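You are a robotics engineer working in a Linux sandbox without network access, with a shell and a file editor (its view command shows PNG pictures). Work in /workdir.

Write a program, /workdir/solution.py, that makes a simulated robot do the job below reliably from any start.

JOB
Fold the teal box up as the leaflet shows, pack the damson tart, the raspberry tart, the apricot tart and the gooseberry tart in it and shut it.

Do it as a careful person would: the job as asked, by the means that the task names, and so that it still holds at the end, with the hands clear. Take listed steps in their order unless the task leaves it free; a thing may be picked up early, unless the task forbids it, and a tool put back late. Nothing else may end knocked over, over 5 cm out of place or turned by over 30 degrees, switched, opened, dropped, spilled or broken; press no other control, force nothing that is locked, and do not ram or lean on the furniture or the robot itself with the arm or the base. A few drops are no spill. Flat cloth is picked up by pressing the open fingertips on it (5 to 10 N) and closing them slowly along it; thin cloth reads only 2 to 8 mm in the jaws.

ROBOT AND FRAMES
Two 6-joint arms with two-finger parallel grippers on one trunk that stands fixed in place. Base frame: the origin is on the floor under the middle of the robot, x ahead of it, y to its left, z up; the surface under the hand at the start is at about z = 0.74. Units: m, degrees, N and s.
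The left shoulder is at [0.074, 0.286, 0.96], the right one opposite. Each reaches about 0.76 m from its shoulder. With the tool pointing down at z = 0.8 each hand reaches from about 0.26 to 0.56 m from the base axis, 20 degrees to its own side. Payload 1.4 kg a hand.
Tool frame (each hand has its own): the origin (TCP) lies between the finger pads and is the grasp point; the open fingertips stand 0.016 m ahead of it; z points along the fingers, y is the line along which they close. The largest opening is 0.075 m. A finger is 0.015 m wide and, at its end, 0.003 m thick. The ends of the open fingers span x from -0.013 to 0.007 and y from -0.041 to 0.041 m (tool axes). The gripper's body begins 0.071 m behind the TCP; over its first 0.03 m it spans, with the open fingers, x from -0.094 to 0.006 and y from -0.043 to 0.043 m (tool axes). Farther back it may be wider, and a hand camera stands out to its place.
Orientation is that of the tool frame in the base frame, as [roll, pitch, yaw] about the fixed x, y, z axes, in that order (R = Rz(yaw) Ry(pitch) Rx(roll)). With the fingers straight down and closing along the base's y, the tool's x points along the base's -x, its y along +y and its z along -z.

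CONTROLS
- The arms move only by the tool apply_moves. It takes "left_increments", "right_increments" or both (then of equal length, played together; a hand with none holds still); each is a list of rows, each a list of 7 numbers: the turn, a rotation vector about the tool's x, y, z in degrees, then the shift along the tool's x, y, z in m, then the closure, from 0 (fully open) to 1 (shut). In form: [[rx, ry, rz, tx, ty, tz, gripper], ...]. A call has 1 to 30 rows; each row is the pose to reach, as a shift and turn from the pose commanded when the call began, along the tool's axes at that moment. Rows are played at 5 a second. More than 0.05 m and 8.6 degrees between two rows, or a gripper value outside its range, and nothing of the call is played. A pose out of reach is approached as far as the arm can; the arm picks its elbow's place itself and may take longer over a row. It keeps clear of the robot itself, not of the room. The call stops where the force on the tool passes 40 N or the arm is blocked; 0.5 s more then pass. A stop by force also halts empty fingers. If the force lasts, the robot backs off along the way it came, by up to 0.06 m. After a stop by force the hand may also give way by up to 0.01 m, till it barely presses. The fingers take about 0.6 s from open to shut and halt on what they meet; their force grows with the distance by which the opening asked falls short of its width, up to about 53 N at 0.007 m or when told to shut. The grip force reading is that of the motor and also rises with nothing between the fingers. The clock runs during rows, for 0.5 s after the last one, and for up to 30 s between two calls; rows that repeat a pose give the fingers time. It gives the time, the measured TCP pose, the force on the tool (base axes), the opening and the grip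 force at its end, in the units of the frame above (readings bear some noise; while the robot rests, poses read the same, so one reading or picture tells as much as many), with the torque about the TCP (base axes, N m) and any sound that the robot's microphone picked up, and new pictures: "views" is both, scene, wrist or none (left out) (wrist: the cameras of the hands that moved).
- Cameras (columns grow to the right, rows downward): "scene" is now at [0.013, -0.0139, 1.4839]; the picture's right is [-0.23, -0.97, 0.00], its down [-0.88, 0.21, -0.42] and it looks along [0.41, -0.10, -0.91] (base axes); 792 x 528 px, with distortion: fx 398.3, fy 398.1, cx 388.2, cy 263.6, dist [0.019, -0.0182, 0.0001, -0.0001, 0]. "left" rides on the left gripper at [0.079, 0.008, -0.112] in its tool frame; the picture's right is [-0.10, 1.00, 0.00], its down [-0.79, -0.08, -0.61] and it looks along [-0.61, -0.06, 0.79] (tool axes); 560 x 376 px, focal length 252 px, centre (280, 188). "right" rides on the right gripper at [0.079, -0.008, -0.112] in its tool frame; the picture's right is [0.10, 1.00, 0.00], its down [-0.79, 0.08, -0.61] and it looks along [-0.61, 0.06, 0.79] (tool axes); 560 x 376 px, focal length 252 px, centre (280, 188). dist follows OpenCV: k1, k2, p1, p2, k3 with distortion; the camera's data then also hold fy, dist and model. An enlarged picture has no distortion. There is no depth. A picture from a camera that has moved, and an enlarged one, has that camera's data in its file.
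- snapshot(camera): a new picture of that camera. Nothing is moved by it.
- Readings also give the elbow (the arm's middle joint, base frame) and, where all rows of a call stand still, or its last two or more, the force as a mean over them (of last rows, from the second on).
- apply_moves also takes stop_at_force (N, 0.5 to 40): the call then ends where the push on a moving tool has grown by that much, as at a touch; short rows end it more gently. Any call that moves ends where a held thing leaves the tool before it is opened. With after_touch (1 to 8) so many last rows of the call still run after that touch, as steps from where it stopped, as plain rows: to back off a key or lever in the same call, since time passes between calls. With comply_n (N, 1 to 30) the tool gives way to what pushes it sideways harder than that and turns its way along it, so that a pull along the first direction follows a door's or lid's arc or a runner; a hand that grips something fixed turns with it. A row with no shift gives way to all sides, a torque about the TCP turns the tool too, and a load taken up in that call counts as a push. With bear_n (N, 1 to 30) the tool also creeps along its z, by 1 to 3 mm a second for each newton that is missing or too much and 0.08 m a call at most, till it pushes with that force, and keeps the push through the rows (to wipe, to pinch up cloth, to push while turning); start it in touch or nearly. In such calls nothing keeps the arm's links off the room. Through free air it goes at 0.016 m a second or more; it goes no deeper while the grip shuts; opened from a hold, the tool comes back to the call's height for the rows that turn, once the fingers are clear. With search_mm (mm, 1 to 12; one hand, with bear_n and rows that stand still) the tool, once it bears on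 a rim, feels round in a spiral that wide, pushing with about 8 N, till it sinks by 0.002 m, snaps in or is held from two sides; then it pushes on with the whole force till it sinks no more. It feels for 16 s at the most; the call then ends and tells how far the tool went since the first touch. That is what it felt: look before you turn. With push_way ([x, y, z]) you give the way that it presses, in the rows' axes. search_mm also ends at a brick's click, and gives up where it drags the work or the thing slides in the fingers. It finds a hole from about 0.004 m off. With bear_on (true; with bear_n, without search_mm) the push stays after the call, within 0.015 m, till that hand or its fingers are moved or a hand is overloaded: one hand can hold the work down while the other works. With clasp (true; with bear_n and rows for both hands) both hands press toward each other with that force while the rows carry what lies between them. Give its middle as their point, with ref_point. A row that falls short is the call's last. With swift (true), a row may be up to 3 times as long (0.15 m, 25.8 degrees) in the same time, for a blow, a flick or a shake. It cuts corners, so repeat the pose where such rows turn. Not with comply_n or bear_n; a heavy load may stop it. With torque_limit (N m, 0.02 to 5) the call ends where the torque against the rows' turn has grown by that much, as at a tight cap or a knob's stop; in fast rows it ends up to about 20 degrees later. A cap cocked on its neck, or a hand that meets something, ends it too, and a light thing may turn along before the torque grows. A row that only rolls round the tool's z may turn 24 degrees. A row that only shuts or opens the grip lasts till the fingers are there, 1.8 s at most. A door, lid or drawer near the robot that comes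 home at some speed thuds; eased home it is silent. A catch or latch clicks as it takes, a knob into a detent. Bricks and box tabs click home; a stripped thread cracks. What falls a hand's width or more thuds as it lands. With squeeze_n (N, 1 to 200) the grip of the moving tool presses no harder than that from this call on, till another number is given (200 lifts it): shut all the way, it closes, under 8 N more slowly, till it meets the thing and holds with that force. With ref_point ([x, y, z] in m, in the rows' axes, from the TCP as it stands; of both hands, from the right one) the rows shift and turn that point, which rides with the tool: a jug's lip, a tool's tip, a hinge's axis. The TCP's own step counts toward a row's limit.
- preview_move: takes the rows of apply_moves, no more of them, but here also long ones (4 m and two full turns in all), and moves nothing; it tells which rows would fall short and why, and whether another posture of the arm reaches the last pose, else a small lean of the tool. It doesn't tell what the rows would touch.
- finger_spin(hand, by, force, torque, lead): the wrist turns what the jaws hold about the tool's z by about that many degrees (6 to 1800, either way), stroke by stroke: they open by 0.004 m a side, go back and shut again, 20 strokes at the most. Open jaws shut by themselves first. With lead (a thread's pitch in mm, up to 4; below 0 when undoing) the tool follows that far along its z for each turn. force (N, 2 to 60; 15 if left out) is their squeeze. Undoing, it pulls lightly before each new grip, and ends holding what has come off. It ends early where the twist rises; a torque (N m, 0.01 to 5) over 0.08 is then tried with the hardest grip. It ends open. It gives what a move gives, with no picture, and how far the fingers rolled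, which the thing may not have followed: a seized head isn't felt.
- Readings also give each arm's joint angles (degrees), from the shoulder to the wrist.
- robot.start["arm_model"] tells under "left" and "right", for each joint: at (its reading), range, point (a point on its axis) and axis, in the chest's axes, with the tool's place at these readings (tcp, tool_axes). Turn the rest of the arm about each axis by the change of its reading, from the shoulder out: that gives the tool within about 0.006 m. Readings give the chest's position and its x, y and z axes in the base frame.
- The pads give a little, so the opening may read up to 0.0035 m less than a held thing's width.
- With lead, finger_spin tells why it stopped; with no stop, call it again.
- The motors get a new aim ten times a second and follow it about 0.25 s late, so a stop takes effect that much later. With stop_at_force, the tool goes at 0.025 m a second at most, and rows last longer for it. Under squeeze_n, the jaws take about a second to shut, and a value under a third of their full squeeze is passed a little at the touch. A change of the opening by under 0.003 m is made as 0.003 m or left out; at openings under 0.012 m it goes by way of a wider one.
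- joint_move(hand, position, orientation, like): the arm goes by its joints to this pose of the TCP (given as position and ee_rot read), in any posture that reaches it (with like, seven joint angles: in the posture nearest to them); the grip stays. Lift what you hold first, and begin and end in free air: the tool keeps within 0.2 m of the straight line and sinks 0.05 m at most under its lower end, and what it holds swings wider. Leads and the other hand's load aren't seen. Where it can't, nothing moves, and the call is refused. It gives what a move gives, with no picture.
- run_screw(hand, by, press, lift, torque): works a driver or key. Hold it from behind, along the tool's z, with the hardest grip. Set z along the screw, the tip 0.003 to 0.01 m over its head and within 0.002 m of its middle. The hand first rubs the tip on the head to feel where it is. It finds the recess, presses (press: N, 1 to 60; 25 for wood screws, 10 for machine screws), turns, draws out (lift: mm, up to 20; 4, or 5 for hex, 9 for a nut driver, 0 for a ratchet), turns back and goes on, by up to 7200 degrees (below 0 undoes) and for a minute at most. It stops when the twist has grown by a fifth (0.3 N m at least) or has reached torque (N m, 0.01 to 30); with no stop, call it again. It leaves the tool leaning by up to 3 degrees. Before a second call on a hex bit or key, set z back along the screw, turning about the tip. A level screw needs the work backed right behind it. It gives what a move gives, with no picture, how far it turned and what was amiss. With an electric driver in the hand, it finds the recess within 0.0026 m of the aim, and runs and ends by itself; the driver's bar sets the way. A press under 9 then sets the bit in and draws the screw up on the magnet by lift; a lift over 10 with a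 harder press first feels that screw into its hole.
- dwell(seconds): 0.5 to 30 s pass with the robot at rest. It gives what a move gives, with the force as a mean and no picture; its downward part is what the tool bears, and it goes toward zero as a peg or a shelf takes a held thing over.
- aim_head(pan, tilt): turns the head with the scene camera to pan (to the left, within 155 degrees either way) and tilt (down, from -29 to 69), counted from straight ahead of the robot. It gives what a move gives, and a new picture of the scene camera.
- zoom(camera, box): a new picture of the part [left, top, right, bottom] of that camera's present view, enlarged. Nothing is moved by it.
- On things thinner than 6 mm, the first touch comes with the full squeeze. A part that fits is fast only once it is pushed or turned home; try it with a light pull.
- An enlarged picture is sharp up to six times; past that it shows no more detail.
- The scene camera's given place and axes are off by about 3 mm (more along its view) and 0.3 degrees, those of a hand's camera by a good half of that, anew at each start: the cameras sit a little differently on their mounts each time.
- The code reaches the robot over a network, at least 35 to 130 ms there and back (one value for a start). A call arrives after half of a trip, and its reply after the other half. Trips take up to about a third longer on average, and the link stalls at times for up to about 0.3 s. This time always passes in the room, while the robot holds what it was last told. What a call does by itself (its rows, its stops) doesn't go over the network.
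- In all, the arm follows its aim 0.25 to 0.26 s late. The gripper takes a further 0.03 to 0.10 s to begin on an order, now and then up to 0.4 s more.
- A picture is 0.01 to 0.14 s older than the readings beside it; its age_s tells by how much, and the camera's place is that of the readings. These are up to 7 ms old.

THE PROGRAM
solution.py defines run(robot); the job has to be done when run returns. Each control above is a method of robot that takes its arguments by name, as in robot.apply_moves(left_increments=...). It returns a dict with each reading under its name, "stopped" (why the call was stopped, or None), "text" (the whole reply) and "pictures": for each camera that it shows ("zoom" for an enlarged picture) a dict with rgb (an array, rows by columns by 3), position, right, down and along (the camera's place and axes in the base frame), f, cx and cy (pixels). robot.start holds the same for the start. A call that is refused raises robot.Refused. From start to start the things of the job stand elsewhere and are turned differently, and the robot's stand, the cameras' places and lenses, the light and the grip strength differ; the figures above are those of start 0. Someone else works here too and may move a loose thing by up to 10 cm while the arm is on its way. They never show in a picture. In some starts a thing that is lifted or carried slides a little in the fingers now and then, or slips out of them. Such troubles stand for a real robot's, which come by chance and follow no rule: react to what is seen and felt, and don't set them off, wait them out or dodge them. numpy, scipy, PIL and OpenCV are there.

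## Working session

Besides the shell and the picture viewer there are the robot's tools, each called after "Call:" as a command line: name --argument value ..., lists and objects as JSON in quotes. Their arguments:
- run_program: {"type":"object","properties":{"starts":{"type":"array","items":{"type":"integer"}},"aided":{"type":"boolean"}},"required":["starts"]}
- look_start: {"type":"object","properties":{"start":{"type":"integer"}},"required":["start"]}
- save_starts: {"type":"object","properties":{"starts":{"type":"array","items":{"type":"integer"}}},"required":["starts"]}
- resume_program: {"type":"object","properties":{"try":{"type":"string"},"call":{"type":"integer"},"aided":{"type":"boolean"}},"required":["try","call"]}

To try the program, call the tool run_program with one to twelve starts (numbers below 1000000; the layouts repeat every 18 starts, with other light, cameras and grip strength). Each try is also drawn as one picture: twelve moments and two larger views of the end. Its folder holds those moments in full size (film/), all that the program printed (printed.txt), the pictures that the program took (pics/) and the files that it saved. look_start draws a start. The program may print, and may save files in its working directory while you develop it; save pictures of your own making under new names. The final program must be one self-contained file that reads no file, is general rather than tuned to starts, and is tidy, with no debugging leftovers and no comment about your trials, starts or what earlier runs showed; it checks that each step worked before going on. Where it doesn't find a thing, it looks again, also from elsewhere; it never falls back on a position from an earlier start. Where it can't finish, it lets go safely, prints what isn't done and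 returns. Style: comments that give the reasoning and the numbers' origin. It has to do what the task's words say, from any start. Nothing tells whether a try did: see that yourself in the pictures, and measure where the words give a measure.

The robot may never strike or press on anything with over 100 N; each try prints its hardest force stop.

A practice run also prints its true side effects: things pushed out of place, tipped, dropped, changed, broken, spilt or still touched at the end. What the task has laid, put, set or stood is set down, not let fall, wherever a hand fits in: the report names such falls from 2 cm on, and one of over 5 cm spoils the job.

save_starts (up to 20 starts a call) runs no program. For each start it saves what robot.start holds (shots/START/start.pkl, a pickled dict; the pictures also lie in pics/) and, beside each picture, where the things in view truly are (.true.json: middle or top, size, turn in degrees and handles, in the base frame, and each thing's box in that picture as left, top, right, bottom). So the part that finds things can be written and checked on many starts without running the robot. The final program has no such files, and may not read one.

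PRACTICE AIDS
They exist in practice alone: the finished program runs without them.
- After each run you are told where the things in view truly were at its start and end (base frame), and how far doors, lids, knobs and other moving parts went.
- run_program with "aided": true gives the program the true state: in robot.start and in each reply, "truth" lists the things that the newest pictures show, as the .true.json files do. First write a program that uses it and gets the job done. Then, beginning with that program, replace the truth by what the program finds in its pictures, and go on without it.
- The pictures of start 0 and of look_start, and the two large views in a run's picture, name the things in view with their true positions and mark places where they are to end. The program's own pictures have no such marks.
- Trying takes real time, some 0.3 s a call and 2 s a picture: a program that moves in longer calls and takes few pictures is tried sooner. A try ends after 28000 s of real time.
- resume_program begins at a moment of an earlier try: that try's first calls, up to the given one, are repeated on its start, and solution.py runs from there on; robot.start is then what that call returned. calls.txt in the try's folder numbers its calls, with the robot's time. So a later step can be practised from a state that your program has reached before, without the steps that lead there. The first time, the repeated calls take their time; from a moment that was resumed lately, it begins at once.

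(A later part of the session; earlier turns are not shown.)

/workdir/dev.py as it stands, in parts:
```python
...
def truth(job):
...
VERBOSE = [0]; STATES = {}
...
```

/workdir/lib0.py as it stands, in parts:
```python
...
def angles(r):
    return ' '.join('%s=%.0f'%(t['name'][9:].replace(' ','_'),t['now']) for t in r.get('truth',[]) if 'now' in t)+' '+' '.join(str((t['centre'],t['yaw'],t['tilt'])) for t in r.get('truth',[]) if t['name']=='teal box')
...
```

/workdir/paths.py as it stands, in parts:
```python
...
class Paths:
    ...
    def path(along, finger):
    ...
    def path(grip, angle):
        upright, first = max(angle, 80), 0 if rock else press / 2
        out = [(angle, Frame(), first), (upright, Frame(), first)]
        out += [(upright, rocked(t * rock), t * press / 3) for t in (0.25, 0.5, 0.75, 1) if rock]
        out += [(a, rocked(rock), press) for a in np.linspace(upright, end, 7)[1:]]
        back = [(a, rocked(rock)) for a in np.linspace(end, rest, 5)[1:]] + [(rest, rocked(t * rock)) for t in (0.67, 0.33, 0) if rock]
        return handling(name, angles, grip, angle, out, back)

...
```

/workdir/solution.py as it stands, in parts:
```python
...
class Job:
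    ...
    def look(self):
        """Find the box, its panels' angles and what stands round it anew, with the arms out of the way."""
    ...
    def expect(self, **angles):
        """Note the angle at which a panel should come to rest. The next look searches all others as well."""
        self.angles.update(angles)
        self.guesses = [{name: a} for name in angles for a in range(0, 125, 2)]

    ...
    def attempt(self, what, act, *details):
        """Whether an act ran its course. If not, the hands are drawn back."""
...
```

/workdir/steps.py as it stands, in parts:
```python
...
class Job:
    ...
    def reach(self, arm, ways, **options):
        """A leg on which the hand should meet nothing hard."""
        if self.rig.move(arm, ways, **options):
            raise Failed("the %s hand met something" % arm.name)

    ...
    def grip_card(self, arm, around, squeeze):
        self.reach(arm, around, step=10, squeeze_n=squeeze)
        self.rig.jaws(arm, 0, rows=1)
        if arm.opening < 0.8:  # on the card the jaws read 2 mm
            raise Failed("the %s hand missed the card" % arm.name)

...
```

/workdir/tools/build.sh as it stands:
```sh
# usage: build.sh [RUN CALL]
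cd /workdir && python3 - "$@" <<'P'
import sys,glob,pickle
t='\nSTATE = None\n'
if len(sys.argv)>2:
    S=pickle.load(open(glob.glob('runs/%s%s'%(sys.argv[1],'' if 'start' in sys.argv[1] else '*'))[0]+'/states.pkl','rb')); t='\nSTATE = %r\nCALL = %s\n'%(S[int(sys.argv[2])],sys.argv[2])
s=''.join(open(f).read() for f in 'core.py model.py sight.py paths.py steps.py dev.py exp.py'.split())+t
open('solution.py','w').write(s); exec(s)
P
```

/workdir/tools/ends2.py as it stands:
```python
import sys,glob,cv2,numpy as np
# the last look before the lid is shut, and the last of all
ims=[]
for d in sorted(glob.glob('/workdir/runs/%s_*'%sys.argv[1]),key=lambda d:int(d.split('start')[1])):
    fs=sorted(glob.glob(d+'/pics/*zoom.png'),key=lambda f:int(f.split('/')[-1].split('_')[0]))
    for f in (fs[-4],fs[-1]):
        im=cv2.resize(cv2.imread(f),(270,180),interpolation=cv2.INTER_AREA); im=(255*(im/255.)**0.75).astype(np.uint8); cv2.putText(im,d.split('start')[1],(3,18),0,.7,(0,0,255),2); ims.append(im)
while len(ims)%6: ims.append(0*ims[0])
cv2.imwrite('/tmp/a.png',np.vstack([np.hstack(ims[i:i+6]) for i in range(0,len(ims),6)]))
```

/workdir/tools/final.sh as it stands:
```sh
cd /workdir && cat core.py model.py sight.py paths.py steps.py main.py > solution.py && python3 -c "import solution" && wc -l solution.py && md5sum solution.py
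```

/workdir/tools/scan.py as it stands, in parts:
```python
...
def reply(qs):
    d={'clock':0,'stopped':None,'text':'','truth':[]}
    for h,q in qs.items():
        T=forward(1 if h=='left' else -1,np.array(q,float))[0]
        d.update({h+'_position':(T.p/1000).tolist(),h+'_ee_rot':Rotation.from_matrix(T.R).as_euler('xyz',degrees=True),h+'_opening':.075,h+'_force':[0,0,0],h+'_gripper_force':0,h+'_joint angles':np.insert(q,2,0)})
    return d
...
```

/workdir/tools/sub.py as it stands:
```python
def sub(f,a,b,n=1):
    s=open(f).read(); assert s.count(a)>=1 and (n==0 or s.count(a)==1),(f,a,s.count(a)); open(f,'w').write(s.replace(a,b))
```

View /tmp/a.png

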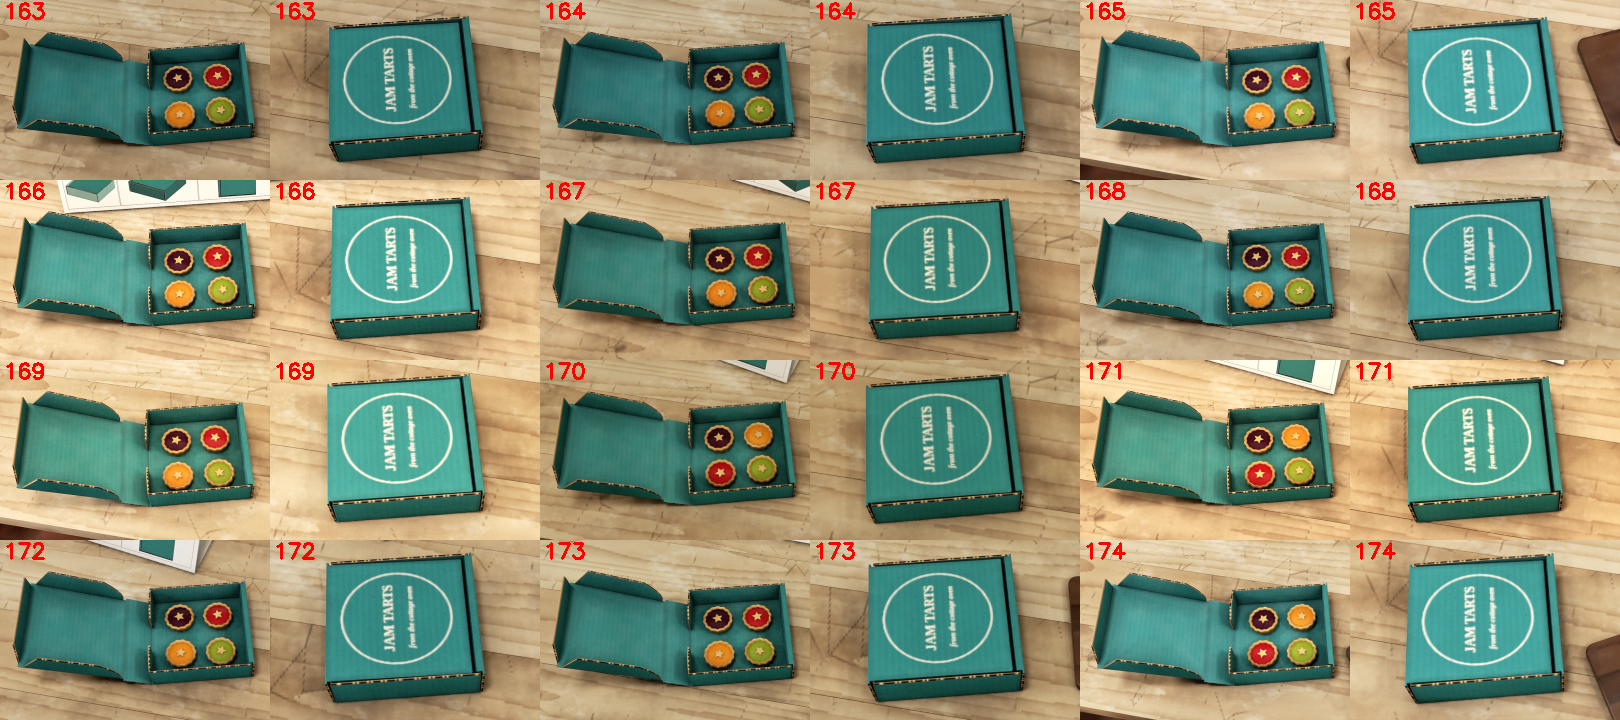

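```bash
cd /workdir && python3 - <<'E'
for s in (173,174):
    L=[l.split() for l in open('runs/139_start%d/calls.txt'%s) if l.split() and l.split()[0].isdigit()]
    out='';t=0
    for l in L:
        n,tt,k=int(l[0]),float(l[1]),l[3]
        if 97<n<300: out+= ' Z%d'%n if k=='zoom' else ' J' if k=='joint_move' else ' d' if k=='dwell' else ' %.1f'%(tt-t)
        t=tt
    print(s,out.replace(' J','\n'))
E
```

```text
173  Z98 8.2 2.1 Z101 2.0 2.7 2.8 2.8 3.0 2.9 3.0 1.8 4.7 2.4 2.0 1.5 6.5

 Z117 Z118 10.5 3.3 Z121 2.2 2.8 2.7 2.8 3.0 2.9 3.1 2.3 5.1 2.6 2.0 1.4 6.7 1.3

 Z138 Z139 11.2 2.5 Z142 2.8 2.9 2.8 1.7 5.6 2.5 2.0 1.5 6.7 1.6
 Z154 Z155 10.9 2.2 Z158 1.7 1.2 2.6 2.4 d 2.2 1.2 0.7 6.8 2.4
 Z170 Z171 11.2 2.4 Z174 1.9 2.3 1.7 2.6 0.8 1.3 1.0 6.8 4.3
 Z185 Z186 11.8 2.6 Z189 2.6 1.2 1.9 3.4 d 2.9 1.1 1.0 6.7 0.9
 Z201 Z202 10.4 Z204 2.6 1.6 5.5 2.5 2.6 1.7 6.3
 Z213 Z214 10.4 Z216 2.6 1.6 5.5 3.6 1.1 1.4 6.3
 Z225 Z226 10.6 1.4 Z229 2.4 2.1 5.5 2.4 2.7 1.3 6.9 1.2
 Z239 Z240 11.3 2.6 Z243 2.8 1.4 0.8 2.7 0.8 1.3 1.0 6.7 3.1
 Z254 Z255 11.0 Z257 1.7 1.2 2.2 2.8 d 2.7 1.2 0.9 5.3
 Z268 Z269 10.6 Z271 2.6 0.9 1.4 3.4 d 2.8 1.3 1.0 6.7
 Z282 Z283 11.1 3.4 Z286 4.1 1.5 0.8 2.6 0.8 1.2 0.9 6.7 2.8
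 Z297 Z298 12.0
174  Z98 Z99 8.1 Z101 3.1 2.3 5.8 2.5 2.0 1.6 6.6
 Z110 Z111 11.1 2.8 Z114 1.9 1.1 1.4 1.6 6.8 2.2
 Z122 Z123 10.4 3.0 Z126 1.9 1.2 2.4 2.8 d 2.2 1.2 1.1 6.7 1.3
 Z138 Z139 11.3 Z141 2.8 1.3 1.2 2.7 0.9 1.2 1.0 6.9 4.2
 Z152 Z153 13.1 4.8 Z156 2.7 1.4 1.2 3.5 d 2.8 1.2 1.0 6.9 2.6
 Z168 Z169 10.6 Z171 2.6 1.7 5.6 2.7 1.2 1.9 6.1

 Z181 Z182 12.2 3.8 Z185 2.7 1.0 0.8 2.6 0.9 1.2 1.0 6.7 3.1
 Z196 Z197 10.7 Z199 1.7 1.1 1.8 2.8 d 2.3 1.6 1.0 5.1
 Z210 Z211 9.7 Z213 2.6 1.2 1.5 3.4 d 3.0 1.7 1.0 6.5
 Z224 Z225 10.3 3.2 Z228 2.7 1.0 0.8 2.7 0.8 1.6 1.0 6.8 2.6
 Z239 Z240 12.4 3.8 Z243 2.9 1.5 0.8 6.0 d 3.1 1.7 1.0 6.9 2.3
 Z255 Z256 10.7 1.0 Z259 2.6 1.4 0.8 5.8 d 3.1 1.2 1.0 6.8 1.0
 Z271 Z272 11.3 Z274 1.7 2.3 2.9 6.8 4.4 2.3 1.6 1.4 1.2 1.4 Z285 1.0 1.3 1.3 1.8 1.8 1.0 1.4 d 1.0 1.8 2.8 1.4 1.2 1.4
```

```bash
cd /workdir && export OMP_NUM_THREADS=1 OPENBLAS_NUM_THREADS=1 && cat tools/restate.py | head -30; (ulimit -v 3500000; timeout 400 python3 tools/restate.py 139_start174 111 "dict(sideL=16)") 2>&1 | tail -5
cat > exp.py <<'E'
def main(job):
    job.expect(sideL=16.0); job.look(); VERBOSE[0] = 1
    print(truth(job)[0].p, truth(job)[1]['sideL'], job.angles['sideL'], job.left.error)
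    job.attempt('side', job.raise_side, 'sideL'); print(job.rig.reply['text'][-300:]); job.look()
E
sh tools/build.sh 139_start174 111
```

```text
# states.pkl for a run of the final file: python3 tools/restate.py RUN_startN CALL "dict(sideL=80,...)"
import sys,glob,json,pickle,os
sys.path.insert(0,'/workdir/tools'); from util import load
exec(''.join(open('/workdir/'+f).read() for f in 'core.py model.py sight.py paths.py steps.py dev.py'.split()))
S0=pickle.load(open('/workdir/shots/0/start.pkl','rb'))
class Rb:
    def __init__(s,pics): s.start=S0; s.pics=pics; s.Refused=Failed; s.zoomed=None; s.calls=int(sys.argv[2])
    def zoom(s,**k): return {'pictures':{'zoom':load(s.pics.pop(0))}}
    def aim_head(s,**k): return {**S0,'pictures':{'scene':load(s.scene)}}
d='/workdir/runs/'+sys.argv[1]; num=lambda f:int(os.path.basename(f).split('_')[0])
fs=sorted(glob.glob(d+'/pics/*zoom.png'),key=num)[:40]; hand=[f for f in fs if abs(json.load(open(f[:-3]+'json'))['cx']-280)<.6 and json.load(open(f[:-3]+'json'))['f']<300][:24]
rb=Rb(fs[:4]); rb.scene=sorted(glob.glob(d+'/pics/*scene.png'),key=num)[1]; job=Job(rb); job.head.aim(GAZES[0]); job.box=job.head.level()
job.left.parked=job.right.parked=True; job.look()
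for arm,F in ((job.left,hand[:12]),(job.right,hand[12:])):
    M=forward(arm.side,arm.q)[0].inverse()*given_frame(S0['pictures'][arm.name]); shots=[]
    for f in F: p=load(f); shots.append((inverse(arm.side,given_frame(p)*M.inverse()),p))
    print(fit_arm(arm,shots,job.box),arm.error); arm.calibrated=True
job.angles.update(eval(sys.argv[3])); os.chdir(d)
if os.path.exists('states.pkl'): STATES.update(pickle.load(open('states.pkl','rb')))
save(job)
12 [ 0.3 -0.1  0.6 -2.1  0.4  0.  -3.7 -6.1  2.   0.  -0.9]
12 [ 1.1 -0.  -0.4  2.1  3.8 -2.1  8.4 -0.4 -3.9 -0.1 -0.9]
```

Call:
resume_program --try "139_start174" --call 111 --aided true

```text
start 174: the program ran to its end; ended at 242 s after 22 calls; force stops 0; side effects: none; picture: runs/140_start174/film.png
truly, at the start (base frame, m): teal box middle [0.434, 0.338, 0.741], turned -5.0 degrees; damson tart middle [0.392, 0.015, 0.761], turned -149.0 degrees; teal box inside top [0.434, 0.34, 0.743], turned -5.0 degrees; raspberry tart middle [0.319, -0.028, 0.761], turned -126.0 degrees; apricot tart middle [0.438, -0.063, 0.761], turned -103.0 degrees; gooseberry tart middle [0.365, -0.105, 0.761], turned -80.0 degrees; teal box left front ear middle [0.319, 0.235, 0.741], turned to -0.0 degrees (shut 90.0, open 0.0); cooling board middle [0.379, -0.045, 0.746], turned -149.0 degrees; teal box front wall middle [0.424, 0.228, 0.741], turned to -0.0 degrees (shut 90.0, open 0.0); teal box wall top middle [0.421, 0.2, 0.741], turned to -0.0 degrees (shut 90.0, open 0.0); teal box left side middle [0.329, 0.347, 0.741], turned to 0.0 degrees (shut 90.0, open 0.0); teal box inner wall middle [0.419, 0.173, 0.741], turned to 0.0 degrees (shut 90.0, open 0.0); teal box right front ear middle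 [0.529, 0.216, 0.741], turned to -0.0 degrees (shut 90.0, open 0.0); teal box left back ear middle [0.339, 0.457, 0.741], turned to 0.0 degrees (shut 90.0, open 0.0); teal box right side middle [0.539, 0.328, 0.741], turned to 0.0 degrees (shut 90.0, open 0.0); teal box back wall middle [0.444, 0.448, 0.741], turned to -0.0 degrees (shut 90.0, open 0.0)
truly, at the end (base frame, m): teal box middle [0.439, 0.336, 0.742], turned -5.0 degrees; damson tart middle [0.392, 0.015, 0.761], turned -149.0 degrees; teal box inside top [0.439, 0.338, 0.743], turned -5.0 degrees; raspberry tart middle [0.319, -0.028, 0.761], turned -126.0 degrees; apricot tart middle [0.438, -0.063, 0.761], turned -103.0 degrees; gooseberry tart middle [0.365, -0.105, 0.761], turned -80.0 degrees; teal box left lid wing middle [0.364, 0.564, 0.742], turned to 0.0 degrees (shut 90.0, open 0.0); teal box left back ear middle [0.352, 0.455, 0.76], turned to 0.0 degrees (shut 90.0, open 0.0); teal box lid middle [0.459, 0.552, 0.741], turned to 0.0 degrees (shut 90.0, open 0.0); teal box left side middle [0.342, 0.345, 0.76], turned to 49.5 degrees (shut 90.0, open 0.0); teal box lid flap middle [0.468, 0.652, 0.741], turned to 0.0 degrees (shut 90.0, open 0.0); wooden peg middle [0.351, -0.87, 0.748], turned -75.0 degrees; teal box back wall middle [0.449, 0.447, 0.741], turned to -0.0 degrees (shut 90.0, open 0.0)
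truly, parts that move: teal box left front ear turns from 90 (shut) to 0 (open) degrees: -0 at the start, -0 to -0 on the way, 0 at the end; teal box front wall turns from 90 (shut) to 0 (open) degrees: -0 at the start, -0 to 0.1 on the way, 0.1 at the end; teal box wall top turns from 90 (shut) to 0 (open) degrees: -0 at the start, -0 to -0 on the way, -0 at the end; teal box left side turns from 90 (shut) to 0 (open) degrees: 0 at the start, 0 to 86.8 on the way, 49.5 at the end; teal box inner wall turns from 90 (shut) to 0 (open) degrees: 0 at the start, 0 to 0 on the way, -0 at the end; teal box right front ear turns from 90 (shut) to 0 (open) degrees: -0 at the start, -0 to 0.1 on the way, 0.1 at the end; teal box left back ear turns from 90 (shut) to 0 (open) degrees: 0 at the start, 0 to 0 on the way, 0 at the end; teal box right side turns from 90 (shut) to 0 (open) degrees: 0 at the start, 0 to 0.8 on the way, 0.8 at the end
#117 s98 (437 331 -5) sideL=18
[434.2 337.7 740. ] 17.1 17.57608544851186 [ 0.3 -0.1  0.6 -2.1  0.4  0.  -3.7 -6.1  2.   0.  -0.9]
  bend l8
    grip_card:l at [-116.9   -1.4    7.6] e [-1.8 -1.4 -0.4] F [-1. -0.  1.] o16.8 g0  
    grip_card:l at [-105.    -0.1   16.3] e [10.1 -0.1  8.2] F [-0.  1.  5.] o6.6 g28 sideL=29 
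    handle:l at [-100.2   -0.4   29.8] e [ 0.7 -0.4  0.5] F [-0.  2. -4.] o3.5 g28 sideL=45 
    handle:l at [-76.4   0.4  36.5] e [5.1 0.4 1.1] F [-4. -0. 12.] o2.4 g29 sideL=87 
    handle:l at [-100.    -0.1   30.4] e [ 2.3 -0.1  2.1] F [ 2.  0. -2.] o2.1 g27 sideL=51 
    handle:l at [-100.4    0.2   29.8] e [1.9 0.2 1.6] F [ 1. -1.  1.] o42.3 g0 sideL=50 
    handle:l at [-118.9    0.9   50.9] e [ 1.1  0.9 -0.3] F [ 3.  0. -3.] o42.3 g0  
r_force: 0.0
right_joint angles: [-71.9, 9.5, 0.0, 80.2, 74.7, 90.2, -0.2]
right_elbow: [0.0799, -0.36, 1.22]
left joints allow a turn about the tool's z of: [40.0, -60.0]
chest position: [0.0, -0.0, 0.9601]
chest axes: [[1.0, 0.0, 0.0], [0.0, 1.0, 0.0], [0.0, 0.0, 1.0]]
head pan, tilt: [10.0, 59.9]
#133 s97 (441 330 -6) sideL=50
END calls 133 real 50s
```

```bash
cd /workdir && python3 - <<'E'
import sys; sys.path.insert(0,'tools')
from sub import sub
sub('steps.py','''        self.reach(arm, around, step=10, squeeze_n=squeeze)
''','''        self.reach(arm, around, step=5, squeeze_n=squeeze)  # slowly, as a finger may graze the table
''')
E
sh tools/final.sh && mkdir -p keep/final5 && cp core.py model.py sight.py paths.py steps.py main.py solution.py keep/final5/ && diff keep/final4/solution.py solution.py
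```

```text
2109 solution.py
1a0a6a575fcde723f0331e3ca9a2b43e  solution.py
1832c1832
<         self.reach(arm, around, step=10, squeeze_n=squeeze)
---
>         self.reach(arm, around, step=5, squeeze_n=squeeze)  # slowly, as a finger may graze the table
```

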